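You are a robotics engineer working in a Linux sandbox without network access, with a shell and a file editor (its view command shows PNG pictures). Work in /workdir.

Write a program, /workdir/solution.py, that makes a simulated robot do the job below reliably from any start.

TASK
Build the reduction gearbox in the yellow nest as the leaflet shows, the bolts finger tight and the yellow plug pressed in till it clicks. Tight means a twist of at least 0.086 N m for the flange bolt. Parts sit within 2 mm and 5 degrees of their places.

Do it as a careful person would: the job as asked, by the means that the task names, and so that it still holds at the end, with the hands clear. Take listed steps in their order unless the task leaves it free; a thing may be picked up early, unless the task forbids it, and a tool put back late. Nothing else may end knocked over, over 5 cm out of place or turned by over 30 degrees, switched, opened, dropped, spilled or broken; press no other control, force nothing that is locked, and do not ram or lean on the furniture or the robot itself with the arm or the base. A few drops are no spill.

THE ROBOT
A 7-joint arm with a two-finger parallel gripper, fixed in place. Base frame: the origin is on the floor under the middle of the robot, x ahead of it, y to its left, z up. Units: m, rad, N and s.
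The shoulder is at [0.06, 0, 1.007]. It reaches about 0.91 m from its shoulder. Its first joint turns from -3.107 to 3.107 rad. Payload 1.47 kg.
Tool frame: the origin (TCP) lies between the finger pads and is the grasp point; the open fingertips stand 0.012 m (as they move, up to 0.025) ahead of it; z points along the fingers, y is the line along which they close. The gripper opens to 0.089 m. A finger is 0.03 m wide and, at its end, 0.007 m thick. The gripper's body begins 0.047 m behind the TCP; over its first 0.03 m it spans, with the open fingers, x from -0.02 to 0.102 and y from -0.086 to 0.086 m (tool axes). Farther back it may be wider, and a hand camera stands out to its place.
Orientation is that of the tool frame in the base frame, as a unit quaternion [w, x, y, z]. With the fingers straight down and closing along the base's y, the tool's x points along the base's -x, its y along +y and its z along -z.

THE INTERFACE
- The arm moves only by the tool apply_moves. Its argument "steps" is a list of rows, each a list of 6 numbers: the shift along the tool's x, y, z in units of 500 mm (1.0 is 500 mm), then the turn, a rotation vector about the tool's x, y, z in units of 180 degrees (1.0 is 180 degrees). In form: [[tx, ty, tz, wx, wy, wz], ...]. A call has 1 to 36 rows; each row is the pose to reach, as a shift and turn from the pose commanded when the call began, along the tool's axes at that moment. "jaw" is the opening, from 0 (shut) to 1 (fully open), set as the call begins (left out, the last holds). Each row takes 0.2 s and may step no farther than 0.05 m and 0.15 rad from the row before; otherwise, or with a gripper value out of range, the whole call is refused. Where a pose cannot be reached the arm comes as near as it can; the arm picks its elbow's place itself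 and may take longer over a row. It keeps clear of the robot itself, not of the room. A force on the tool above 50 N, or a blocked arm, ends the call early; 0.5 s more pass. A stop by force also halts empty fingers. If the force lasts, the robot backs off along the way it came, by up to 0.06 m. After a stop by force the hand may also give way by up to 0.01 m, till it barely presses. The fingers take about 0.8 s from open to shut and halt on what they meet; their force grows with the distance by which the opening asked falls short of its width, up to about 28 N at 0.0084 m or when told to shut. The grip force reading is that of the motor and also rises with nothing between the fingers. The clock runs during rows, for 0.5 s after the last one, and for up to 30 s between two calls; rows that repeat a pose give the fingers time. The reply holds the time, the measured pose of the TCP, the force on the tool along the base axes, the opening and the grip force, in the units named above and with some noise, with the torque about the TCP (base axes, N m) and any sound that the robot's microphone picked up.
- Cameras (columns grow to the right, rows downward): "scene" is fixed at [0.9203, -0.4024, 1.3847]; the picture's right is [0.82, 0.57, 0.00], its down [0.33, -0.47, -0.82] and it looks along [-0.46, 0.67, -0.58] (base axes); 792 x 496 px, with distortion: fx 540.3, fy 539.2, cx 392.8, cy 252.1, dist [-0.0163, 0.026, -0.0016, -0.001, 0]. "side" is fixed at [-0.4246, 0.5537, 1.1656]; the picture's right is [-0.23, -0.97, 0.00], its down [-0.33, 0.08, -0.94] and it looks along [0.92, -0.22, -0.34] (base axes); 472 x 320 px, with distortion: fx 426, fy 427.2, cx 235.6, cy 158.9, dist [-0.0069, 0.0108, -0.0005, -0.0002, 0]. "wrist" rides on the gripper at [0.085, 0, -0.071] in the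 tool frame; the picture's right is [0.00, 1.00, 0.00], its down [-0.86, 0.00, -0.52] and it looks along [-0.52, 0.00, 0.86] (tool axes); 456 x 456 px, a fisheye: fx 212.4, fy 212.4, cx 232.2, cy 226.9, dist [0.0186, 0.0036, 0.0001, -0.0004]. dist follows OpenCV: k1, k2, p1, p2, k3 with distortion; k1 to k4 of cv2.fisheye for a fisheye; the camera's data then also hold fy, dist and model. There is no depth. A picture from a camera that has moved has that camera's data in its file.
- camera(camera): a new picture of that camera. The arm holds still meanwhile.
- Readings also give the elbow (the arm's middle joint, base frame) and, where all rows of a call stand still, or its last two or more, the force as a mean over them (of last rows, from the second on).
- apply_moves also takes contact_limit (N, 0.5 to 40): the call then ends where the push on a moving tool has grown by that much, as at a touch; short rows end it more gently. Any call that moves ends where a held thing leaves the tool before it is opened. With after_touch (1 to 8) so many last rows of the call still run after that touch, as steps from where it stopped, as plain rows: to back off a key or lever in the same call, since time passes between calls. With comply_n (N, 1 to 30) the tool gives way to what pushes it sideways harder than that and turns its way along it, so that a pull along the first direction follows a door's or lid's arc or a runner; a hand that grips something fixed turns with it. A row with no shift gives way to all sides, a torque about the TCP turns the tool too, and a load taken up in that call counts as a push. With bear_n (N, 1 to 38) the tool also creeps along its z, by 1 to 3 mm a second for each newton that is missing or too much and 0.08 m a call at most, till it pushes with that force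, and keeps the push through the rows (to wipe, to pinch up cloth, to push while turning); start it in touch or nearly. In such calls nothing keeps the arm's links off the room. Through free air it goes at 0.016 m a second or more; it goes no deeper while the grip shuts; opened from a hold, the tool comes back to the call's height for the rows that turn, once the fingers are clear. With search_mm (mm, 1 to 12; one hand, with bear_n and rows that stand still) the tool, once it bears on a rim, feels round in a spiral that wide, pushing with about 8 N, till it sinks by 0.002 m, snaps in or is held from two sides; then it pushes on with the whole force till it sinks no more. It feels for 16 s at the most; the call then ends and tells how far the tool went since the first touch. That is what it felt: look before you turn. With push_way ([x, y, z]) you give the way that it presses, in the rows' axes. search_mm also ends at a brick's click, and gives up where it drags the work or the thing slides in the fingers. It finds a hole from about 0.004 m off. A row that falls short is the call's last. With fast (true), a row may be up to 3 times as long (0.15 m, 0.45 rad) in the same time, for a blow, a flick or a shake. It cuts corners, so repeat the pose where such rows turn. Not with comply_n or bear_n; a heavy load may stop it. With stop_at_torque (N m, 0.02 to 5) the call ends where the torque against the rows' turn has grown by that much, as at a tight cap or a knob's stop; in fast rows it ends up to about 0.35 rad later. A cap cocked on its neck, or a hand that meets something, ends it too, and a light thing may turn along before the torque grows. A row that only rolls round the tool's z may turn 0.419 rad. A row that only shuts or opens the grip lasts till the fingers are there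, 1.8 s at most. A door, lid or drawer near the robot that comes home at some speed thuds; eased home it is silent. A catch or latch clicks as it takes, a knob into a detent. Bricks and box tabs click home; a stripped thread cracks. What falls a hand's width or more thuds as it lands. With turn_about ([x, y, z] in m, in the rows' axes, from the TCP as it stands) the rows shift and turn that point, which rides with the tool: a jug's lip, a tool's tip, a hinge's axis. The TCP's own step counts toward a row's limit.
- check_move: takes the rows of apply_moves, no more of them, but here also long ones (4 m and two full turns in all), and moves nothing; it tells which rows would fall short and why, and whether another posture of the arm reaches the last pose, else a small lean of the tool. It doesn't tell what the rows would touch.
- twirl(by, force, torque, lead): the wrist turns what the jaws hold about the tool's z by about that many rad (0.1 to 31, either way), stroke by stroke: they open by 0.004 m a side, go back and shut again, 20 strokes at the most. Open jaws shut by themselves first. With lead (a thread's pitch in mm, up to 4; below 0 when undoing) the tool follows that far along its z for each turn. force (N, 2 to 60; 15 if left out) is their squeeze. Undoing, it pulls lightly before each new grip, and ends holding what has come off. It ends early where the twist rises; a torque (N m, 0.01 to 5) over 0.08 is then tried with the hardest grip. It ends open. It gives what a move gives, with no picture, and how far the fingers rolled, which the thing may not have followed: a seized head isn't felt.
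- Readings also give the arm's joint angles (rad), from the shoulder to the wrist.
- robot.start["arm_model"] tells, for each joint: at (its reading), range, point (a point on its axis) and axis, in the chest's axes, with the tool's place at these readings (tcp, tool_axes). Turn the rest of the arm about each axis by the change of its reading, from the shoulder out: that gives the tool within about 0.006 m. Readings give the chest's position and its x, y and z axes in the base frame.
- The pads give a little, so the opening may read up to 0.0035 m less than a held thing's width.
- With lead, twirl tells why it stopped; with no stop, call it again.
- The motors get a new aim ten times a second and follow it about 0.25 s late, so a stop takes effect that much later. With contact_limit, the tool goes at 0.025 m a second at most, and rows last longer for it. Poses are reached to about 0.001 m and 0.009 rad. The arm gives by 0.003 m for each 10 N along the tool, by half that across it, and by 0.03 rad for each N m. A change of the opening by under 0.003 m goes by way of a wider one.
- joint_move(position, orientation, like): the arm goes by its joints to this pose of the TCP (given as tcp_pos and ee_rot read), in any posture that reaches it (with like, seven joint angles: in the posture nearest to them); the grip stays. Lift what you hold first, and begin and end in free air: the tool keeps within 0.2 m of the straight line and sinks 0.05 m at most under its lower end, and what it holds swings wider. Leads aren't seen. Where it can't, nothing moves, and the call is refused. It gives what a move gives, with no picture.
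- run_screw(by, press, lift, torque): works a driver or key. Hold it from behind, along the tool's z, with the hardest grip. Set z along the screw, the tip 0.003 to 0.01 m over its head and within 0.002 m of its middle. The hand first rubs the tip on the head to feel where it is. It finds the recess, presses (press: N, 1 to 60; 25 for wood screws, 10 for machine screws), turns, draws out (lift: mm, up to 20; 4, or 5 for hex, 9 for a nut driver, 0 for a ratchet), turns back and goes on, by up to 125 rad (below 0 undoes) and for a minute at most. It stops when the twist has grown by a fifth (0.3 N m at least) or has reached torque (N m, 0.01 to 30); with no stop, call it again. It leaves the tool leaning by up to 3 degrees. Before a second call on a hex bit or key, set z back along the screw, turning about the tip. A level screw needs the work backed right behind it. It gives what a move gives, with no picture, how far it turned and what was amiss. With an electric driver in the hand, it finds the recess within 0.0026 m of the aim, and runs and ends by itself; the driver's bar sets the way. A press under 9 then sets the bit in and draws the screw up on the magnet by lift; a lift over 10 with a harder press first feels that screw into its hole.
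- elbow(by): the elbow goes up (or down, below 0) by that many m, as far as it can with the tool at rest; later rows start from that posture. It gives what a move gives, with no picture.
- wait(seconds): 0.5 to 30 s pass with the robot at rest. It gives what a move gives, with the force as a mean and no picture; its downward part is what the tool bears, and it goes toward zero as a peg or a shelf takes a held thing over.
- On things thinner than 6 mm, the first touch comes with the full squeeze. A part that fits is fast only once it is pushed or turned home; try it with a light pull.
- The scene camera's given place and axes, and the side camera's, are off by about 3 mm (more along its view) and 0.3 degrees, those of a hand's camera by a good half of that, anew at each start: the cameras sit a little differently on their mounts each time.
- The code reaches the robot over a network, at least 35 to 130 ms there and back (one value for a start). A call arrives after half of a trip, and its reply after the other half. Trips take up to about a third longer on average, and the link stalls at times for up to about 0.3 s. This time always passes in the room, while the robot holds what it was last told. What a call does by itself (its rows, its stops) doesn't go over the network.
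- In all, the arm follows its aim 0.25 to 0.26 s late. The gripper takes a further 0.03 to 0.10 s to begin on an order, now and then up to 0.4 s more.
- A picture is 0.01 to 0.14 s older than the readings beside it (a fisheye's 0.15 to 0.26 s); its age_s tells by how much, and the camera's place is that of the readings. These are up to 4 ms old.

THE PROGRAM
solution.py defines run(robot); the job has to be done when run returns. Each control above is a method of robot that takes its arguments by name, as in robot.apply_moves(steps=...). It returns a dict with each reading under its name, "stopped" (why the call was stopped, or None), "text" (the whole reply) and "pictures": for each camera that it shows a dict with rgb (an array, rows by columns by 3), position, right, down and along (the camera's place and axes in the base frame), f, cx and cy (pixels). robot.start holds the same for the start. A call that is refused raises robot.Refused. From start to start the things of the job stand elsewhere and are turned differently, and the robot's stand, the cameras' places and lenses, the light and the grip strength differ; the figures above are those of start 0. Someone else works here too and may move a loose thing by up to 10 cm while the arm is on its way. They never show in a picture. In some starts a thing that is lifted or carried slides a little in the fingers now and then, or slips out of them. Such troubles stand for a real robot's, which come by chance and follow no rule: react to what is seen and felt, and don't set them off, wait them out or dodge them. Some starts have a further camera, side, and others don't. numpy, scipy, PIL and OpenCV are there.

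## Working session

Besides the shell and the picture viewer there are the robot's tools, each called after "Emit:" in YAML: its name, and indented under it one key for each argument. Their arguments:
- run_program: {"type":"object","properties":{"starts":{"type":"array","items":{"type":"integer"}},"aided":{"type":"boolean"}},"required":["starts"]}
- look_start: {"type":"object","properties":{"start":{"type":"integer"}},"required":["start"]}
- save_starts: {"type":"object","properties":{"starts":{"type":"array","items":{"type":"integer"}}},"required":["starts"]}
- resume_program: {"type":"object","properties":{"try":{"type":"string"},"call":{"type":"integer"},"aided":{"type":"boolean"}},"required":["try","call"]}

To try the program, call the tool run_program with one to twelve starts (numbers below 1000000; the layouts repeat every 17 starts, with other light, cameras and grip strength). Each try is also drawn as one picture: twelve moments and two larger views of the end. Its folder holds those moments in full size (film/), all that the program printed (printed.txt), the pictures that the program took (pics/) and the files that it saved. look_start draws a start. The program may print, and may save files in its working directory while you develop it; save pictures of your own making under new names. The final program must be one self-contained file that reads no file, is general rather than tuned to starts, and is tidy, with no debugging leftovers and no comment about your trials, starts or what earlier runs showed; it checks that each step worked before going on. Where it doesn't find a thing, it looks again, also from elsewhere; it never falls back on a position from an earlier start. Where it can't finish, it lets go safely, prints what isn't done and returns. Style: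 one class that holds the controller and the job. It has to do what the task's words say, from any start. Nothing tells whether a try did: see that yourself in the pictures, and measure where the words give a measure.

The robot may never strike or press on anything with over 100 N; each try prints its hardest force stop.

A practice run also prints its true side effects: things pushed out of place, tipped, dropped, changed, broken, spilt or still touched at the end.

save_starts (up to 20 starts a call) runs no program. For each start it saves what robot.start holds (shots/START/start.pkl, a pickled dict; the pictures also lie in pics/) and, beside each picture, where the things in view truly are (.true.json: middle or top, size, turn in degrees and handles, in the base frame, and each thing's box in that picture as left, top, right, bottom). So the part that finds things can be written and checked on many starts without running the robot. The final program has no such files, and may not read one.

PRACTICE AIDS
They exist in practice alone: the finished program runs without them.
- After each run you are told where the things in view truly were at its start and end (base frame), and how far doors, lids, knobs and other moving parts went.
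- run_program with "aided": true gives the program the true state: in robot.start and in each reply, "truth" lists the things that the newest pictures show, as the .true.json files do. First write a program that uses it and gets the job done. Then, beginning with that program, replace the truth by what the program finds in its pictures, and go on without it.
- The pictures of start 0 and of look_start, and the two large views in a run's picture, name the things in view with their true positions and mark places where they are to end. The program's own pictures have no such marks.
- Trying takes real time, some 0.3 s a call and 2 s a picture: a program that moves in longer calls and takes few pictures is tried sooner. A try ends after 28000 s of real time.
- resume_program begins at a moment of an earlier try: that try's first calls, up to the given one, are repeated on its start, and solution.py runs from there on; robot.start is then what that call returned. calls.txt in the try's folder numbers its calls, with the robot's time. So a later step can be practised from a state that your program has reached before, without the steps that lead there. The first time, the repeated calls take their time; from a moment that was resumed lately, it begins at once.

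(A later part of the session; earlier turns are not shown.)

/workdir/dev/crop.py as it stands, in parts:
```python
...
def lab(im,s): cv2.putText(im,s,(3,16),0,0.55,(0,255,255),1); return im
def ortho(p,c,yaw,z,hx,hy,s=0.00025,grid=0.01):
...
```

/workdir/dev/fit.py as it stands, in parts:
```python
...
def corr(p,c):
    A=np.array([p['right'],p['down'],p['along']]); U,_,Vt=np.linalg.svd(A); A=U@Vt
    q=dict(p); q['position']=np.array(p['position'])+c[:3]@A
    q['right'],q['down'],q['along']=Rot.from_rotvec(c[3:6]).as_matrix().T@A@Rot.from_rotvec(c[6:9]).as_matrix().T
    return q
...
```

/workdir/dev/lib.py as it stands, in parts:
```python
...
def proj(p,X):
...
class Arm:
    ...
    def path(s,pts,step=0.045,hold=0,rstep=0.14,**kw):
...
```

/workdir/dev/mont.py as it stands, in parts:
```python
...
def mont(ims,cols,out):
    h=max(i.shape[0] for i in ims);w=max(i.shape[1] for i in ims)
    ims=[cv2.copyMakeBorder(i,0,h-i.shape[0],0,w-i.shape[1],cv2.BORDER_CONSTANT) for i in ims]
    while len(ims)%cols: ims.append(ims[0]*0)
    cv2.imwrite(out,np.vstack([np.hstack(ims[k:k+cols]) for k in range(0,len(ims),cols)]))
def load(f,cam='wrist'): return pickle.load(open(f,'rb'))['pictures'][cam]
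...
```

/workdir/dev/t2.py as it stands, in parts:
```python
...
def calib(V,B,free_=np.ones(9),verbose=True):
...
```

Emit:
run_program:
  starts: [9,10,11,12,13,14,15,16]
  aided: true

```text
start 9: the program ran to its end; ended at 36 s after 24 calls; force stops 0; side effects: none; picture: runs/007_start9/film.png
truly, at the start (base frame, m): lower reducer case middle [0.472, 0.465, 0.743], turned -177.0 degrees; reducer cover middle [0.511, 0.314, 0.757], turned -91.0 degrees; sealed ball bearing middle [0.592, -0.179, 0.736], turned 116.0 degrees; sealed ball bearing middle [0.544, 0.193, 0.736], turned -158.0 degrees; sealed ball bearing middle [0.635, -0.282, 0.736], turned 57.0 degrees; sealed ball bearing middle [0.326, -0.293, 0.736], turned -111.0 degrees; sealed ball bearing middle [0.406, -0.321, 0.736], turned 41.0 degrees; sealed ball bearing middle [0.351, -0.14, 0.736], turned 5.0 degrees; splined input shaft middle [0.526, 0.107, 0.786], turned -171.0 degrees; short layshaft middle [0.372, -0.239, 0.759], turned -37.0 degrees; plain drive shaft middle [0.517, -0.247, 0.784], turned -90.0 degrees; reducer gear middle [0.386, 0.236, 0.736], turned 85.0 degrees; reducer gear middle [0.605, 0.379, 0.736], turned 6.0 degrees; brass spacer tube middle [0.399, 0.032, 0.739], turned 139.0 degrees; black dowel middle [0.325, -0.25, 0.741], turned 8.0 degrees; black dowel middle [0.404, -0.029, 0.741], turned -121.0 degrees
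truly, at the end (base frame, m): lower reducer case middle [0.472, 0.465, 0.743], turned -177.0 degrees; reducer cover middle [0.511, 0.314, 0.757], turned -91.0 degrees; sealed ball bearing middle [0.592, -0.179, 0.736], turned 116.0 degrees; sealed ball bearing middle [0.544, 0.193, 0.736], turned -158.0 degrees; sealed ball bearing middle [0.635, -0.282, 0.736], turned 57.0 degrees; sealed ball bearing middle [0.326, -0.293, 0.736], turned -111.0 degrees; sealed ball bearing middle [0.406, -0.321, 0.736], turned 41.0 degrees; sealed ball bearing middle [0.351, -0.14, 0.736], turned 5.0 degrees; splined input shaft middle [0.526, 0.107, 0.786], turned -171.0 degrees; short layshaft middle [0.372, -0.239, 0.759], turned -37.0 degrees; plain drive shaft middle [0.517, -0.247, 0.784], turned -90.0 degrees; reducer gear middle [0.386, 0.236, 0.736], turned 85.0 degrees; reducer gear middle [0.605, 0.379, 0.736], turned 6.0 degrees; brass spacer tube middle [0.399, 0.032, 0.739], turned 139.0 degrees; black dowel middle [0.325, -0.25, 0.741], turned 8.0 degrees; black dowel middle [0.404, -0.029, 0.741], turned -121.0 degrees
47 35.9

start 10: the program ran to its end; ended at 37 s after 24 calls; force stops 0; side effects: none; picture: runs/007_start10/film.png
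truly, at the start (base frame, m): lower reducer case middle [0.189, 0.512, 0.743], turned 47.0 degrees; reducer cover middle [0.244, 0.343, 0.757], turned -35.0 degrees; sealed ball bearing middle [0.399, 0.211, 0.736], turned -148.0 degrees; sealed ball bearing middle [0.349, 0.238, 0.736], turned 158.0 degrees; sealed ball bearing middle [0.691, 0.329, 0.736], turned -6.0 degrees; sealed ball bearing middle [0.521, 0.372, 0.736], turned -154.0 degrees; sealed ball bearing middle [0.685, 0.209, 0.736], turned 114.0 degrees; sealed ball bearing middle [0.587, 0.061, 0.736], turned 142.0 degrees; splined input shaft middle [0.525, 0.163, 0.774], turned -117.0 degrees; short layshaft middle [0.417, 0.183, 0.742], turned -46.0 degrees; plain drive shaft middle [0.611, 0.191, 0.784], turned -45.0 degrees; reducer gear middle [0.233, 0.65, 0.736], turned -159.0 degrees; reducer gear middle [0.092, 0.588, 0.736], turned 139.0 degrees; brass spacer tube middle [0.066, 0.466, 0.739], turned -144.0 degrees; black dowel middle [0.423, 0.256, 0.736], turned 34.0 degrees; black dowel middle [0.619, 0.092, 0.741], turned -125.0 degrees
truly, at the end (base frame, m): lower reducer case middle [0.189, 0.512, 0.743], turned 47.0 degrees; reducer cover middle [0.244, 0.343, 0.757], turned -35.0 degrees; sealed ball bearing middle [0.399, 0.211, 0.736], turned -148.0 degrees; sealed ball bearing middle [0.349, 0.238, 0.736], turned 158.0 degrees; sealed ball bearing middle [0.691, 0.329, 0.736], turned -6.0 degrees; sealed ball bearing middle [0.521, 0.372, 0.736], turned -154.0 degrees; sealed ball bearing middle [0.685, 0.209, 0.736], turned 114.0 degrees; sealed ball bearing middle [0.587, 0.061, 0.736], turned 142.0 degrees; splined input shaft middle [0.525, 0.163, 0.774], turned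 -117.0 degrees; short layshaft middle [0.417, 0.183, 0.742], turned -46.0 degrees; plain drive shaft middle [0.611, 0.191, 0.784], turned -45.0 degrees; reducer gear middle [0.233, 0.65, 0.736], turned -159.0 degrees; reducer gear middle [0.092, 0.588, 0.736], turned 139.0 degrees; brass spacer tube middle [0.066, 0.466, 0.739], turned -144.0 degrees; black dowel middle [0.423, 0.256, 0.736], turned 34.0 degrees; black dowel middle [0.619, 0.092, 0.741], turned -125.0 degrees
45 36.9

start 11: the program ran to its end; ended at 43 s after 25 calls; force stops 0; side effects: none; picture: runs/007_start11/film.png
truly, at the start (base frame, m): lower reducer case middle [0.382, 0.419, 0.743], turned -87.0 degrees; reducer cover middle [0.53, 0.367, 0.757], turned 176.0 degrees; sealed ball bearing middle [0.315, -0.092, 0.736], turned 155.0 degrees; sealed ball bearing middle [0.584, 0.192, 0.736], turned -92.0 degrees; sealed ball bearing middle [0.671, -0.099, 0.736], turned -103.0 degrees; sealed ball bearing middle [0.409, 0.261, 0.736], turned -28.0 degrees; sealed ball bearing middle [0.365, 0.094, 0.736], turned -41.0 degrees; sealed ball bearing middle [0.601, -0.119, 0.736], turned 12.0 degrees; splined input shaft middle [0.702, -0.171, 0.774], turned 142.0 degrees; short layshaft middle [0.373, -0.109, 0.759], turned -166.0 degrees; plain drive shaft middle [0.517, -0.147, 0.784], turned -90.0 degrees; reducer gear middle [0.627, 0.511, 0.736], turned 108.0 degrees; reducer gear middle [0.529, 0.508, 0.736], turned 27.0 degrees; brass spacer tube middle [0.328, 0.304, 0.739], turned -120.0 degrees; black dowel middle [0.549, -0.103, 0.741], turned -161.0 degrees; black dowel middle [0.367, -0.189, 0.741], turned -131.0 degrees
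truly, at the end (base frame, m): lower reducer case middle [0.382, 0.419, 0.743], turned -87.0 degrees; reducer cover middle [0.53, 0.367, 0.757], turned 176.0 degrees; sealed ball bearing middle [0.315, -0.092, 0.736], turned 155.0 degrees; sealed ball bearing middle [0.584, 0.192, 0.736], turned -92.0 degrees; sealed ball bearing middle [0.671, -0.099, 0.736], turned -103.0 degrees; sealed ball bearing middle [0.409, 0.261, 0.736], turned -28.0 degrees; sealed ball bearing middle [0.365, 0.094, 0.736], turned -41.0 degrees; sealed ball bearing middle [0.601, -0.119, 0.736], turned 12.0 degrees; splined input shaft middle [0.702, -0.171, 0.774], turned 142.0 degrees; short layshaft middle [0.373, -0.109, 0.759], turned -166.0 degrees; plain drive shaft middle [0.517, -0.147, 0.784], turned -90.0 degrees; reducer gear middle [0.627, 0.511, 0.736], turned 108.0 degrees; reducer gear middle [0.529, 0.508, 0.736], turned 27.0 degrees; brass spacer tube middle [0.328, 0.304, 0.739], turned -120.0 degrees; black dowel middle [0.549, -0.103, 0.741], turned -161.0 degrees; black dowel middle [0.367, -0.189, 0.741], turned -131.0 degrees
50 43.0

start 12: the program ran to its end; ended at 37 s after 24 calls; force stops 0; side effects: none; picture: runs/007_start12/film.png
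truly, at the start (base frame, m): lower reducer case middle [0.09, 0.449, 0.743], turned -54.0 degrees; reducer cover middle [0.245, 0.708, 0.757], turned 60.0 degrees; sealed ball bearing middle [0.202, 0.256, 0.736], turned 120.0 degrees; sealed ball bearing middle [0.259, 0.294, 0.736], turned -12.0 degrees; sealed ball bearing middle [0.476, -0.002, 0.736], turned 103.0 degrees; sealed ball bearing middle [0.485, 0.355, 0.736], turned -112.0 degrees; sealed ball bearing middle [0.586, 0.017, 0.736], turned 12.0 degrees; sealed ball bearing middle [0.499, 0.075, 0.736], turned 100.0 degrees; splined input shaft middle [0.166, 0.324, 0.774], turned 119.0 degrees; short layshaft middle [0.299, 0.25, 0.742], turned 68.0 degrees; plain drive shaft middle [0.576, 0.155, 0.784], turned -45.0 degrees; reducer gear middle [-0.055, 0.526, 0.736], turned -103.0 degrees; reducer gear middle [0.157, 0.591, 0.736], turned -4.0 degrees; brass spacer tube middle [0.297, 0.219, 0.739], turned -142.0 degrees; black dowel middle [0.414, 0.447, 0.741], turned 34.0 degrees; black dowel middle [0.313, 0.119, 0.741], turned -78.0 degrees
truly, at the end (base frame, m): lower reducer case middle [0.09, 0.449, 0.743], turned -54.0 degrees; reducer cover middle [0.245, 0.708, 0.757], turned 60.0 degrees; sealed ball bearing middle [0.202, 0.256, 0.736], turned 120.0 degrees; sealed ball bearing middle [0.259, 0.294, 0.736], turned -12.0 degrees; sealed ball bearing middle [0.476, -0.002, 0.736], turned 103.0 degrees; sealed ball bearing middle [0.485, 0.355, 0.736], turned -112.0 degrees; sealed ball bearing middle [0.586, 0.017, 0.736], turned 12.0 degrees; sealed ball bearing middle [0.499, 0.075, 0.736], turned 100.0 degrees; splined input shaft middle [0.166, 0.324, 0.774], turned 119.0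 degrees; short layshaft middle [0.299, 0.25, 0.742], turned 68.0 degrees; plain drive shaft middle [0.576, 0.155, 0.784], turned -45.0 degrees; reducer gear middle [-0.055, 0.526, 0.736], turned -103.0 degrees; reducer gear middle [0.157, 0.591, 0.736], turned -4.0 degrees; brass spacer tube middle [0.297, 0.219, 0.739], turned -142.0 degrees; black dowel middle [0.414, 0.447, 0.741], turned 34.0 degrees; black dowel middle [0.313, 0.119, 0.741], turned -78.0 degrees
48 36.9

start 13: the program ran to its end; ended at 37 s after 24 calls; force stops 0; side effects: none; picture: runs/007_start13/film.png
truly, at the start (base frame, m): lower reducer case middle [0.209, 0.373, 0.743], turned 91.0 degrees; reducer cover middle [0.319, 0.514, 0.757], turned -42.0 degrees; sealed ball bearing middle [0.34, 0.216, 0.736], turned 110.0 degrees; sealed ball bearing middle [0.483, 0.058, 0.736], turned -50.0 degrees; sealed ball bearing middle [0.694, 0.0, 0.736], turned -18.0 degrees; sealed ball bearing middle [0.775, 0.125, 0.736], turned -55.0 degrees; sealed ball bearing middle [0.737, 0.278, 0.736], turned -56.0 degrees; sealed ball bearing middle [0.422, 0.116, 0.736], turned 47.0 degrees; splined input shaft middle [0.507, 0.125, 0.774], turned -116.0 degrees; short layshaft middle [0.494, 0.408, 0.759], turned 80.0 degrees; plain drive shaft middle [0.682, 0.12, 0.784], turned -45.0 degrees; reducer gear middle [0.166, 0.529, 0.736], turned 41.0 degrees; reducer gear middle [0.317, 0.689, 0.736], turned 102.0 degrees; brass spacer tube middle [0.306, 0.25, 0.739], turned -149.0 degrees; black dowel middle [0.537, 0.077, 0.741], turned 179.0 degrees; black dowel middle [0.39, 0.302, 0.753], turned 81.0 degrees
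truly, at the end (base frame, m): lower reducer case middle [0.209, 0.373, 0.743], turned 91.0 degrees; reducer cover middle [0.319, 0.514, 0.757], turned -42.0 degrees; sealed ball bearing middle [0.34, 0.216, 0.736], turned 110.0 degrees; sealed ball bearing middle [0.483, 0.058, 0.736], turned -50.0 degrees; sealed ball bearing middle [0.694, 0.0, 0.736], turned -18.0 degrees; sealed ball bearing middle [0.775, 0.125, 0.736], turned -55.0 degrees; sealed ball bearing middle [0.737, 0.278, 0.736], turned -56.0 degrees; sealed ball bearing middle [0.422, 0.116, 0.736], turned 47.0 degrees; splined input shaft middle [0.507, 0.125, 0.774], turned -116.0 degrees; short layshaft middle [0.494, 0.408, 0.759], turned 80.0 degrees; plain drive shaft middle [0.682, 0.12, 0.784], turned -45.0 degrees; reducer gear middle [0.166, 0.529, 0.736], turned 41.0 degrees; reducer gear middle [0.317, 0.689, 0.736], turned 102.0 degrees; brass spacer tube middle [0.306, 0.25, 0.739], turned -149.0 degrees; black dowel middle [0.537, 0.077, 0.741], turned 179.0 degrees; black dowel middle [0.39, 0.302, 0.753], turned 81.0 degrees
46 36.7

start 14: the program ran to its end; ended at 38 s after 24 calls; force stops 0; side effects: none; picture: runs/007_start14/film.png
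truly, at the start (base frame, m): lower reducer case middle [0.082, 0.472, 0.743], turned -63.0 degrees; reducer cover middle [0.198, 0.6, 0.757], turned -40.0 degrees; sealed ball bearing middle [0.27, 0.487, 0.736], turned 71.0 degrees; sealed ball bearing middle [0.448, 0.378, 0.736], turned 23.0 degrees; sealed ball bearing middle [0.68, 0.217, 0.736], turned 110.0 degrees; sealed ball bearing middle [0.211, 0.258, 0.736], turned -151.0 degrees; sealed ball bearing middle [0.528, 0.326, 0.736], turned -30.0 degrees; sealed ball bearing middle [0.534, 0.041, 0.736], turned -21.0 degrees; splined input shaft middle [0.467, 0.104, 0.774], turned -83.0 degrees; short layshaft middle [0.436, 0.054, 0.759], turned 170.0 degrees; plain drive shaft middle [0.576, 0.155, 0.784], turned -45.0 degrees; reducer gear middle [-0.044, 0.563, 0.736], turned 83.0 degrees; reducer gear middle [0.159, 0.744, 0.736], turned -142.0 degrees; brass spacer tube middle [0.271, 0.245, 0.739], turned -1.0 degrees; black dowel middle [0.443, 0.161, 0.741], turned -103.0 degrees; black dowel middle [0.298, 0.35, 0.753], turned 140.0 degrees
truly, at the end (base frame, m): lower reducer case middle [0.082, 0.472, 0.743], turned -63.0 degrees; reducer cover middle [0.198, 0.6, 0.757], turned -40.0 degrees; sealed ball bearing middle [0.27, 0.487, 0.736], turned 71.0 degrees; sealed ball bearing middle [0.448, 0.378, 0.736], turned 23.0 degrees; sealed ball bearing middle [0.68, 0.217, 0.736], turned 110.0 degrees; sealed ball bearing middle [0.211, 0.258, 0.736], turned -151.0 degrees; sealed ball bearing middle [0.528, 0.326, 0.736], turned -30.0 degrees; sealed ball bearing middle [0.534, 0.041, 0.736], turned -21.0 degrees; splined input shaft middle [0.467, 0.104, 0.774], turned -83.0 degrees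; short layshaft middle [0.436, 0.054, 0.759], turned 170.0 degrees; plain drive shaft middle [0.576, 0.155, 0.784], turned -45.0 degrees; reducer gear middle [-0.044, 0.563, 0.736], turned 83.0 degrees; reducer gear middle [0.159, 0.744, 0.736], turned -142.0 degrees; brass spacer tube middle [0.271, 0.245, 0.739], turned -1.0 degrees; black dowel middle [0.443, 0.161, 0.741], turned -103.0 degrees; black dowel middle [0.298, 0.35, 0.753], turned 140.0 degrees
48 37.5

start 15: the program ran to its end; ended at 37 s after 24 calls; force stops 0; side effects: none; picture: runs/007_start15/film.png
truly, at the start (base frame, m): lower reducer case middle [0.094, 0.483, 0.743], turned 137.0 degrees; reducer cover middle [0.224, 0.782, 0.757], turned -61.0 degrees; sealed ball bearing middle [0.2, 0.525, 0.736], turned -30.0 degrees; sealed ball bearing middle [0.378, 0.159, 0.736], turned 59.0 degrees; sealed ball bearing middle [0.365, 0.29, 0.736], turned 111.0 degrees; sealed ball bearing middle [0.263, 0.272, 0.736], turned -177.0 degrees; sealed ball bearing middle [0.516, 0.316, 0.736], turned -11.0 degrees; sealed ball bearing middle [0.546, 0.04, 0.736], turned -113.0 degrees; splined input shaft middle [0.583, 0.057, 0.742], turned 50.0 degrees; short layshaft middle [0.279, 0.395, 0.771], turned -126.0 degrees; plain drive shaft middle [0.54, 0.191, 0.784], turned -45.0 degrees; reducer gear middle [0.106, 0.693, 0.736], turned -165.0 degrees; reducer gear middle [-0.007, 0.667, 0.736], turned -78.0 degrees; brass spacer tube middle [0.3, 0.218, 0.739], turned 70.0 degrees; black dowel middle [0.496, 0.082, 0.741], turned 114.0 degrees; black dowel middle [0.337, 0.51, 0.736], turned 145.0 degrees
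truly, at the end (base frame, m): lower reducer case middle [0.094, 0.483, 0.743], turned 137.0 degrees; reducer cover middle [0.224, 0.782, 0.757], turned -61.0 degrees; sealed ball bearing middle [0.2, 0.525, 0.736], turned -30.0 degrees; sealed ball bearing middle [0.378, 0.159, 0.736], turned 59.0 degrees; sealed ball bearing middle [0.365, 0.29, 0.736], turned 111.0 degrees; sealed ball bearing middle [0.263, 0.272, 0.736], turned -177.0 degrees; sealed ball bearing middle [0.516, 0.316, 0.736], turned -11.0 degrees; sealed ball bearing middle [0.546, 0.04, 0.736], turned -113.0 degrees; splined input shaft middle [0.583, 0.057, 0.742], turned 50.0 degrees; short layshaft middle [0.279, 0.395, 0.771], turned -126.0 degrees; plain drive shaft middle [0.54, 0.191, 0.784], turned -45.0 degrees; reducer gear middle [0.106, 0.693, 0.736], turned -165.0 degrees; reducer gear middle [-0.007, 0.667, 0.736], turned -78.0 degrees; brass spacer tube middle [0.3, 0.218, 0.739], turned 70.0 degrees; black dowel middle [0.496, 0.082, 0.741], turned 114.0 degrees; black dowel middle [0.337, 0.51, 0.736], turned 145.0 degrees
46 36.8

start 16: the program ran to its end; ended at 35 s after 24 calls; force stops 0; side effects: none; picture: runs/007_start16/film.png
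truly, at the start (base frame, m): lower reducer case middle [0.214, 0.425, 0.743], turned 129.0 degrees; reducer cover middle [0.313, 0.525, 0.757], turned 121.0 degrees; sealed ball bearing middle [0.397, 0.223, 0.736], turned 43.0 degrees; sealed ball bearing middle [0.646, 0.258, 0.736], turned 141.0 degrees; sealed ball bearing middle [0.275, 0.283, 0.736], turned 151.0 degrees; sealed ball bearing middle [0.336, 0.242, 0.736], turned 134.0 degrees; sealed ball bearing middle [0.437, 0.178, 0.736], turned -103.0 degrees; sealed ball bearing middle [0.587, 0.285, 0.736], turned 175.0 degrees; splined input shaft middle [0.739, 0.262, 0.774], turned -111.0 degrees; short layshaft middle [0.581, 0.017, 0.759], turned 134.0 degrees; plain drive shaft middle [0.682, 0.12, 0.784], turned -45.0 degrees; reducer gear middle [0.094, 0.521, 0.736], turned -18.0 degrees; reducer gear middle [0.181, 0.594, 0.736], turned -86.0 degrees; brass spacer tube middle [0.375, 0.184, 0.739], turned -150.0 degrees; black dowel middle [0.53, 0.36, 0.741], turned -103.0 degrees; black dowel middle [0.46, 0.266, 0.753], turned 23.0 degrees
truly, at the end (base frame, m): lower reducer case middle [0.214, 0.425, 0.743], turned 129.0 degrees; reducer cover middle [0.313, 0.525, 0.757], turned 121.0 degrees; sealed ball bearing middle [0.397, 0.223, 0.736], turned 43.0 degrees; sealed ball bearing middle [0.646, 0.258, 0.736], turned 141.0 degrees; sealed ball bearing middle [0.275, 0.283, 0.736], turned 151.0 degrees; sealed ball bearing middle [0.336, 0.242, 0.736], turned 134.0 degrees; sealed ball bearing middle [0.437, 0.178, 0.736], turned -103.0 degrees; sealed ball bearing middle [0.587, 0.285, 0.736], turned 175.0 degrees; splined input shaft middle [0.739, 0.262, 0.774], turned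 -111.0 degrees; short layshaft middle [0.581, 0.017, 0.759], turned 134.0 degrees; plain drive shaft middle [0.682, 0.12, 0.784], turned -45.0 degrees; reducer gear middle [0.094, 0.521, 0.736], turned -18.0 degrees; reducer gear middle [0.181, 0.594, 0.736], turned -86.0 degrees; brass spacer tube middle [0.375, 0.184, 0.739], turned -150.0 degrees; black dowel middle [0.53, 0.36, 0.741], turned -103.0 degrees; black dowel middle [0.46, 0.266, 0.753], turned 23.0 degrees
48 35.4
```

```bash
cd /workdir; mkdir -p data; for i in $(seq 0 16); do cp runs/00[67]_start$i/survey.pkl data/survey$i.pkl; done
python3 - <<'E'
import pickle,numpy as np
np.set_printoptions(suppress=True,precision=2,linewidth=170)
for i in (1,5):
    print(pickle.load(open(f'shots/{i}/start.pkl','rb'))['joint angles'])
    for v in pickle.load(open(f'data/survey{i}.pkl','rb'))['views']: print(v['tcp'],np.array(v['joints']))
for i in range(17):
    print(i,np.array(pickle.load(open(f'shots/{i}/start.pkl','rb'))['joint angles']),np.array([v['joints'][2] for v in pickle.load(open(f'data/survey{i}.pkl','rb'))['views']]))
E
```

```text
[1.602, -0.764, -1.101, 2.129, -0.67, 1.454, -2.403]
[0.12 0.65 0.94] [ 1.89  0.79 -0.72  1.14  0.49  1.38 -1.64]
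[0.19 0.41 0.89] [ 2.27 -0.04 -1.01  2.31 -0.05  0.85 -1.58]
[0.35 0.25 0.93] [ 1.88 -0.53 -1.07  2.38 -0.52  1.09 -1.74]
[0.64 0.19 0.91] [ 2.73 -0.66 -2.13  1.63 -0.77  1.13 -1.9 ]
[0.62 0.15 0.91] [ 2.6  -0.42 -2.29  1.91 -0.26  0.74 -0.38]
[0.42 0.28 0.89] [ 2.65 -0.14 -1.98  2.21 -0.17  0.88 -0.01]
[0.26 0.47 0.91] [ 3.06 -0.23 -1.84  2.2  -0.52  0.7   0.78]
[0.25 0.49 0.91] [ 3.06 -0.76 -1.6   2.08 -1.06  1.08  1.15]
[0.25 0.49 0.91] [ 3.06 -0.76 -1.6   2.08 -1.06  1.08  1.14]
[0.23 0.37 0.89] [ 2.46 -0.35 -1.28  2.37 -0.42  0.92  2.77]
[0.39 0.22 0.93] [ 1.94 -0.69 -1.19  2.34 -0.69  1.2   2.45]
[0.62 0.14 0.9 ] [ 2.51 -0.85 -1.9   1.61 -0.83  1.3   2.05]
[1.367, -0.017, 0.003, 1.754, 0.0, 1.405, -1.772]
[0.12 0.64 0.94] [ 1.44  0.64  0.05  1.22 -0.04  1.29 -1.38]
[0.19 0.4  0.89] [ 1.28 -0.06 -0.01  2.34 -0.01  0.86 -1.61]
[0.35 0.24 0.93] [ 1.07 -0.28 -0.35  2.44 -0.12  0.98 -2.07]
[0.63 0.18 0.91] [ 0.79  0.45 -0.52  1.71  0.12  0.92 -2.45]
[0.62 0.14 0.91] [ 0.92  0.38 -0.78  1.91  0.57  0.81 -0.95]
[0.42 0.27 0.89] [ 1.42  0.05 -0.79  2.24  0.05  0.87 -0.18]
[0.26 0.46 0.91] [ 1.63  0.04 -0.45  2.26 -0.15  0.61  0.52]
[0.12 0.62 0.89] [ 1.73  0.6  -0.33  1.47  0.21  1.1   0.57]
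[0.15 0.66 0.95] [ 1.82  0.7  -0.64  1.27  0.55  1.18  2.28]
[0.23 0.36 0.89] [ 2.08 -0.21 -0.92  2.42 -0.21  0.86  2.62]
[0.38 0.21 0.93] [ 1.74 -0.52 -1.06  2.38 -0.51  1.09  2.3 ]
[0.62 0.14 0.9 ] [ 2.57 -0.71 -2.08  1.64 -0.66  1.2   1.95]
0 [ 1.34 -0.46 -0.01  2.34 -0.01  1.26 -1.81] [-0.07 -0.13 -0.4  -0.37 -0.35 -0.61 -0.57 -0.43 -0.66 -1.08 -1.05 -0.77]
1 [ 1.6  -0.76 -1.1   2.13 -0.67  1.45 -2.4 ] [-0.72 -1.01 -1.07 -2.13 -2.29 -1.98 -1.84 -1.6  -1.6  -1.28 -1.19 -1.9 ]
2 [ 1.61 -0.76 -1.08  2.09 -0.65  1.49 -2.4 ] [-0.79 -1.21 -1.3  -2.25 -2.35 -2.11 -1.88 -1.58 -1.59 -1.5  -1.41 -1.97]
3 [ 0.66  0.04  0.04  1.92 -0.    1.19 -2.44] [ 0.3   0.28  0.13 -0.06 -0.31 -0.3  -0.23 -0.08 -0.31 -0.52 -0.69 -0.67]
4 [ 1.47  0.12  0.    1.6   0.    1.42 -1.67] [ 0.04 -0.01 -0.34 -0.61 -0.86 -0.58 -0.17 -0.08 -0.39 -0.54 -0.75 -2.  ]
5 [ 1.37 -0.02  0.    1.75  0.    1.41 -1.77] [ 0.05 -0.01 -0.35 -0.52 -0.78 -0.79 -0.45 -0.33 -0.64 -0.92 -1.06 -2.08]
6 [ 0.73 -0.1  -0.01  2.08  0.    1.16 -2.41] [ 0.37  0.19 -0.2  -0.36 -0.6  -0.45 -0.07  0.14 -0.13 -0.28 -0.66 -0.85]
7 [ 0.38  0.02  0.13  1.96 -0.    1.16 -2.63] [ 0.45  0.44  0.14 -0.04 -0.28 -0.24  0.01  0.08 -0.19 -0.37 -0.69 -0.65]
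8 [ 1.04 -0.54 -0.37  2.18 -0.19  1.47 -2.4 ] [ 0.07  0.06 -0.29 -0.47 -0.73 -0.66 -0.34 -0.14 -0.43 -0.63 -0.93 -0.96]
9 [ 1.54 -0.74 -0.96  2.21 -0.59  1.44 -2.33] [-1.06 -2.08 -2.6  -2.62 -2.59 -2.36 -1.94 -1.01 -1.27 -2.01 -2.38 -2.28]
10 [ 1.42  0.05  0.01  1.87  0.    1.22 -1.71] [ 0.04 -0.04 -0.38 -0.55 -0.83 -0.83 -0.47 -0.25 -0.56 -0.81 -1.   -2.12]
11 [-0.53  0.02 -0.02  1.93  0.    1.19  2.6 ] [ 0.62  0.82  0.37  0.15  0.02  0.4   0.77  0.71  0.4   0.4   0.03 -0.25]
12 [ 1.31 -0.26 -0.01  2.24 -0.    1.15 -1.85] [ 0.13  0.03 -0.34 -0.6  -0.85 -0.65 -0.26 -0.13 -0.41 -0.53 -0.83 -2.06]
13 [ 0.65 -0.13 -0.02  1.93 -0.    1.35 -2.52] [ 0.34  0.23 -0.1  -0.24 -0.5  -0.51 -0.2  -0.1  -0.36 -0.56 -0.9  -0.76]
14 [ 1.09 -0.23  0.03  2.    0.01  1.37 -2.02] [ 0.25  0.11 -0.25 -0.46 -0.7  -0.45 -0.05  0.06 -0.18 -0.32 -0.67 -0.98]
15 [ 1.53  0.14  0.02  1.84 -0.    1.16 -1.59] [ 0.03  0.01 -0.36 -0.67 -0.89 -0.67 -0.25 -0.13 -0.43 -0.6  -0.81 -1.98]
16 [ 1.23 -0.23 -0.01  2.21 -0.    1.16 -1.92] [ 0.08 -0.1  -0.43 -0.52 -0.79 -0.98 -0.58 -0.45 -0.74 -0.88 -1.18 -2.14]
```

```bash
cd /workdir; python3 - <<'E'
import sys; sys.path.insert(0,'/workdir/dev')
from crop import *
S=pickle.load(open('data/survey8.pkl','rb'))
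mont([lab(np.ascontiguousarray(v['rgb'][:370,:,::-1]),str(i)) for i,v in enumerate(S['views'])],4,'v/m.png')
E
```

```text
(no output)
```

View /workdir/v/m.png

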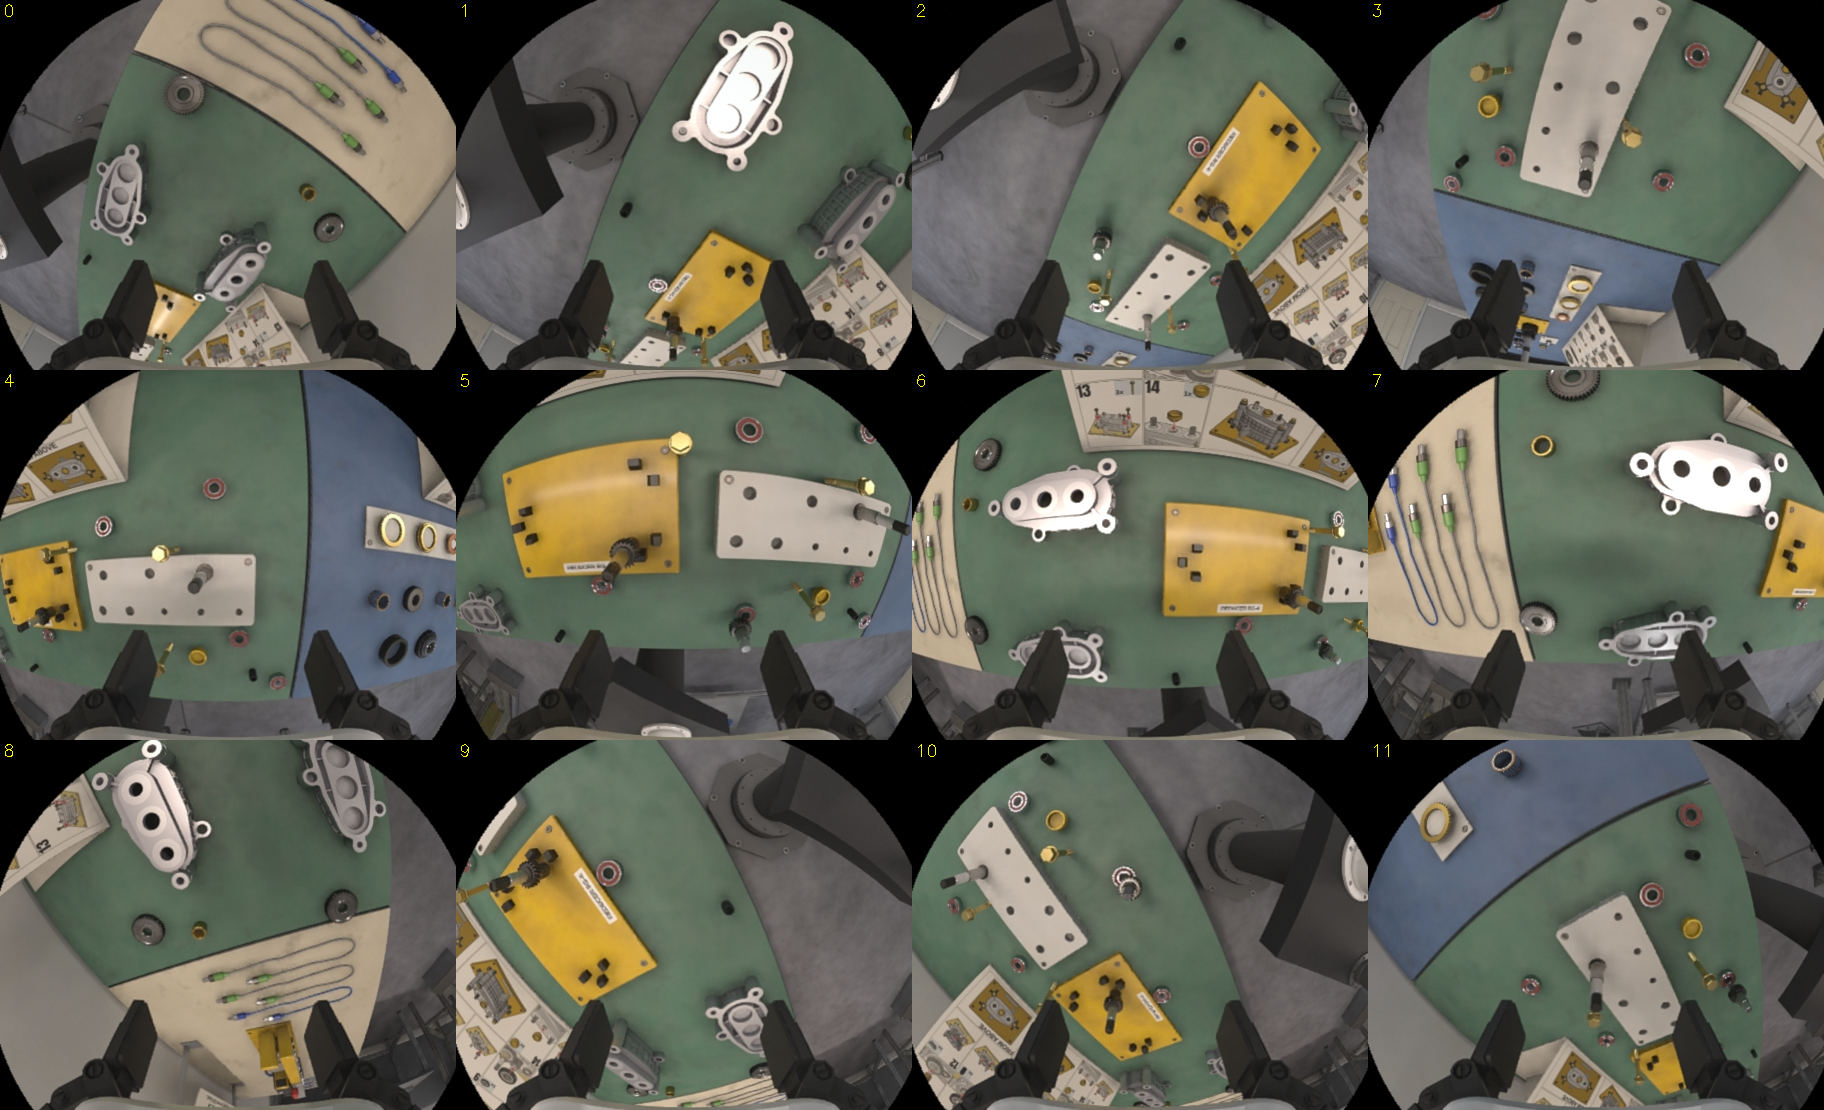

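```bash
cd /workdir; cat > dev/t5.py <<'E'
import sys,glob; sys.path.insert(0,'/workdir/dev')
from t2 import *
def truths(i):
    T={}
    for f in glob.glob(f'/workdir/shots/{i}/pics/*.true.json'):
        for t in json.load(open(f))['things']: T[(t['name'],tuple(t['centre']))]=t
    return list(T.values())
if __name__=='__main__':
  for i in range(0,17,2):
    V=pickle.load(open(f'data/survey{i}.pkl','rb'))['views']
    A=[];b=[];E=[]
    for v in V:
        X=np.array([v['right'],v['down'],v['along']]).T; p=v['tcp']-[0.4,0.3,0.9]
        A.append(np.c_[np.eye(3),X,-np.array([[0,-p[2],p[1]],[p[2],0,-p[0]],[-p[1],p[0],0]])]); b.append(v['position']-v['tcp'])
    A=np.vstack(A);b=np.concatenate(b)
    x=np.linalg.lstsq(A[:,:6],b,rcond=None)[0]; x2=np.linalg.lstsq(A,b,rcond=None)[0]
    print(i,x*1e3,(A[:,:6]@x-b).reshape(-1,3).std(0)*1e3,'|',x2[6:]*1e3,(A@x2-b).reshape(-1,3).std(0)*1e3)
    B=np.array([t['centre'][:2] for t in truths(i) if 'bearing' in t['name']])
    import io,contextlib
    with contextlib.redirect_stdout(io.StringIO()) as f: c=calib(V,B)
    print('    ',f.getvalue().split('\n')[0][:26],c[:10]*1e3,'off',(c[10:].reshape(-1,2)-B).mean(0)*1e3,(c[10:].reshape(-1,2)-B).std(0)*1e3)
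E
python3 dev/t5.py
```

```text
0 [   0.61    0.78   -0.28    0.09  -36.11 -104.71] [0.12 0.15 0.17] | [ 0.52 -1.1   0.08] [0.12 0.15 0.13]
     26 rms 0.161 sig 0.083 r - [  0.53   0.64  -1.37   1.15   0.66   1.27   0.19  -1.69   1.34 741.22] off [0.75 0.83] [0.3  0.25]
2 [  -0.67    0.29    0.48    0.1   -36.49 -104.01] [0.06 0.13 0.2 ] | [-0.02  0.28  0.04] [0.06 0.13 0.19]
     24 rms 0.083 sig 0.05 r -0 [  1.41   1.26   1.43  -0.63   3.5    1.23   0.43  -0.16  -3.15 740.92] off [-0.49  0.66] [0.34 0.37]
4 [   0.74   -0.13    0.06    0.06  -36.35 -104.35] [0.15 0.14 0.16] | [-0.57  0.04  0.13] [0.15 0.15 0.12]
     15 rms 0.058 sig 0.051 r - [  3.23   0.71   0.76  -0.03  -1.16   4.79  -0.36  -2.8    4.13 741.95] off [1.38 0.22] [0.37 0.39]
6 [  -0.69   -0.78   -0.01   -0.11  -36.33 -104.43] [0.15 0.11 0.14] | [ 0.71 -0.78 -0.06] [0.14 0.12 0.12]
     22 rms 0.162 sig 0.08 r -0 [  0.85   1.15   3.35  -0.52   0.61  -0.43  -0.88  -0.17   0.53 740.5 ] off [-0.85 -0.95] [0.34 0.3 ]
8 [  -0.38   -0.51   -0.08   -0.03  -36.28 -104.53] [0.15 0.09 0.24] | [ 0.06 -0.33 -0.2 ] [0.14 0.09 0.23]
     19 rms 0.124 sig 0.061 r - [  1.15   0.58  -0.57  -5.05   0.47  -0.31  -0.73   0.25   1.64 742.16] off [-16.67 -16.63] [35.94 35.73]
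10 [  -0.72   -0.53    0.09   -0.03  -36.28 -104.39] [0.12 0.14 0.17] | [ 0.22  0.01 -0.25] [0.12 0.12 0.17]
     22 rms 0.148 sig 0.067 r - [  0.14  -0.87   1.27  -3.49  -0.99   1.54   0.75  -0.39  -0.37 741.65] off [-0.67 -0.47] [0.28 0.18]
12 [  -0.86   -0.08    0.13   -0.09  -36.33 -104.35] [0.12 0.13 0.18] | [-0.57  0.54 -0.  ] [0.12 0.14 0.17]
     26 rms 0.107 sig 0.082 r - [ -0.97   0.68  -2.07  -0.78   1.19   2.18  -0.58  -0.71   0.2  741.47] off [-0.83 -0.1 ] [0.28 0.25]
14 [   0.25    0.74    0.41   -0.01  -36.5  -104.07] [0.11 0.23 0.11] | [ 0.41 -0.58 -0.1 ] [0.11 0.23 0.1 ]
     21 rms 0.111 sig 0.078 r - [ -0.2   -0.77   0.91  -0.87   4.15  -2.45   0.86  -0.73   0.06 741.08] off [0.43 0.71] [0.31 0.26]
16 [  -0.21   -0.85   -0.07    0.03  -36.26 -104.45] [0.13 0.12 0.12] | [ 0.19 -0.28 -0.15] [0.13 0.11 0.12]
     26 rms 0.119 sig 0.101 r - [  1.09   0.67  -3.39  -1.42   0.85  -0.61  -1.73  -0.81  -2.95 740.64] off [-0.03 -1.11] [0.28 0.28]/workdir/dev/t2.py:23: RuntimeWarning: invalid value encountered in sqrt
  print(len(obs),'rms',r.std().round(3),'sig',sg.round(3),'r',np.mean([o[3] for o in obs])*1e3,'\n',s.x[:10]*1e3,'\n',np.sqrt(np.diag(np.linalg.pinv(s.jac.T@s.jac)))[:10]*sg*1e3,'\n',(s.x[10:]-B.ravel())*1e3)
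```

```bash
cd /workdir; cat > dev/t6.py <<'E'
import sys,io,contextlib; sys.path.insert(0,'/workdir/dev')
from t5 import *; from crop import *
def cal(i):
    V=pickle.load(open(f'data/survey{i}.pkl','rb'))['views']
    A=np.vstack([np.c_[np.eye(3),np.array([v['right'],v['down'],v['along']]).T] for v in V]); b=np.concatenate([v['position']-v['tcp'] for v in V])
    o=np.linalg.lstsq(A,b,rcond=None)[0][:3]
    B=np.array([t['centre'][:2] for t in truths(i) if 'bearing' in t['name']])
    with contextlib.redirect_stdout(io.StringIO()): c=calib(V,B)
    def f(p):
        q=corr(p,c[:9]); q['position']=q['position']-o; return q
    return f,[f(v) for v in V]
def vert(p,c,z0,z1,hw,s=0.0002):
    d=np.array(c[:2])-p['position'][:2]; d/=np.linalg.norm(d); r=np.array([d[1],-d[0]])
    U,Z=np.meshgrid(np.arange(-hw,hw,s),np.arange(z1,z0,-s))
    uv=proj(p,np.stack([c[0]+r[0]*U,c[1]+r[1]*U,Z],-1)).astype(np.float32)
    im=cv2.remap(np.ascontiguousarray(p['rgb'][...,::-1]),uv[...,0],uv[...,1],cv2.INTER_CUBIC)
    for z in np.arange(0.73,z1,0.01):
        for u in np.arange(-0.02,0.021,0.005): cv2.circle(im,(int((u+hw)/s),int((z1-z)/s)),1,(0,0,255),-1)
    return im
if __name__=='__main__':
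    f12,_=cal(12); f15,V15=cal(15)
    a=ortho(f12(load('runs/004_start12/lay1.pkl')),(0.299,0.25),np.radians(68+90),0.742,.05,.02,0.0001,0.005)
    b=ortho(f15(load('runs/004_start15/sis1.pkl')),(0.583,0.057),np.radians(50+90),0.742,.05,.02,0.0001,0.005)
    c=vert(f15(load('runs/004_start15/pds1.pkl')),(0.54,0.191),0.735,0.835,0.02,0.000125)
    d=vert(f15(load('runs/004_start15/lay0.pkl')),(0.279,0.395),0.735,0.835,0.02,0.000125)
    cv2.imwrite('v/m.png',np.hstack([np.vstack([a[:400],b[:400]]),c[:800],d[:800]]))
E
python3 dev/t6.py
```

```text
(no output)
```

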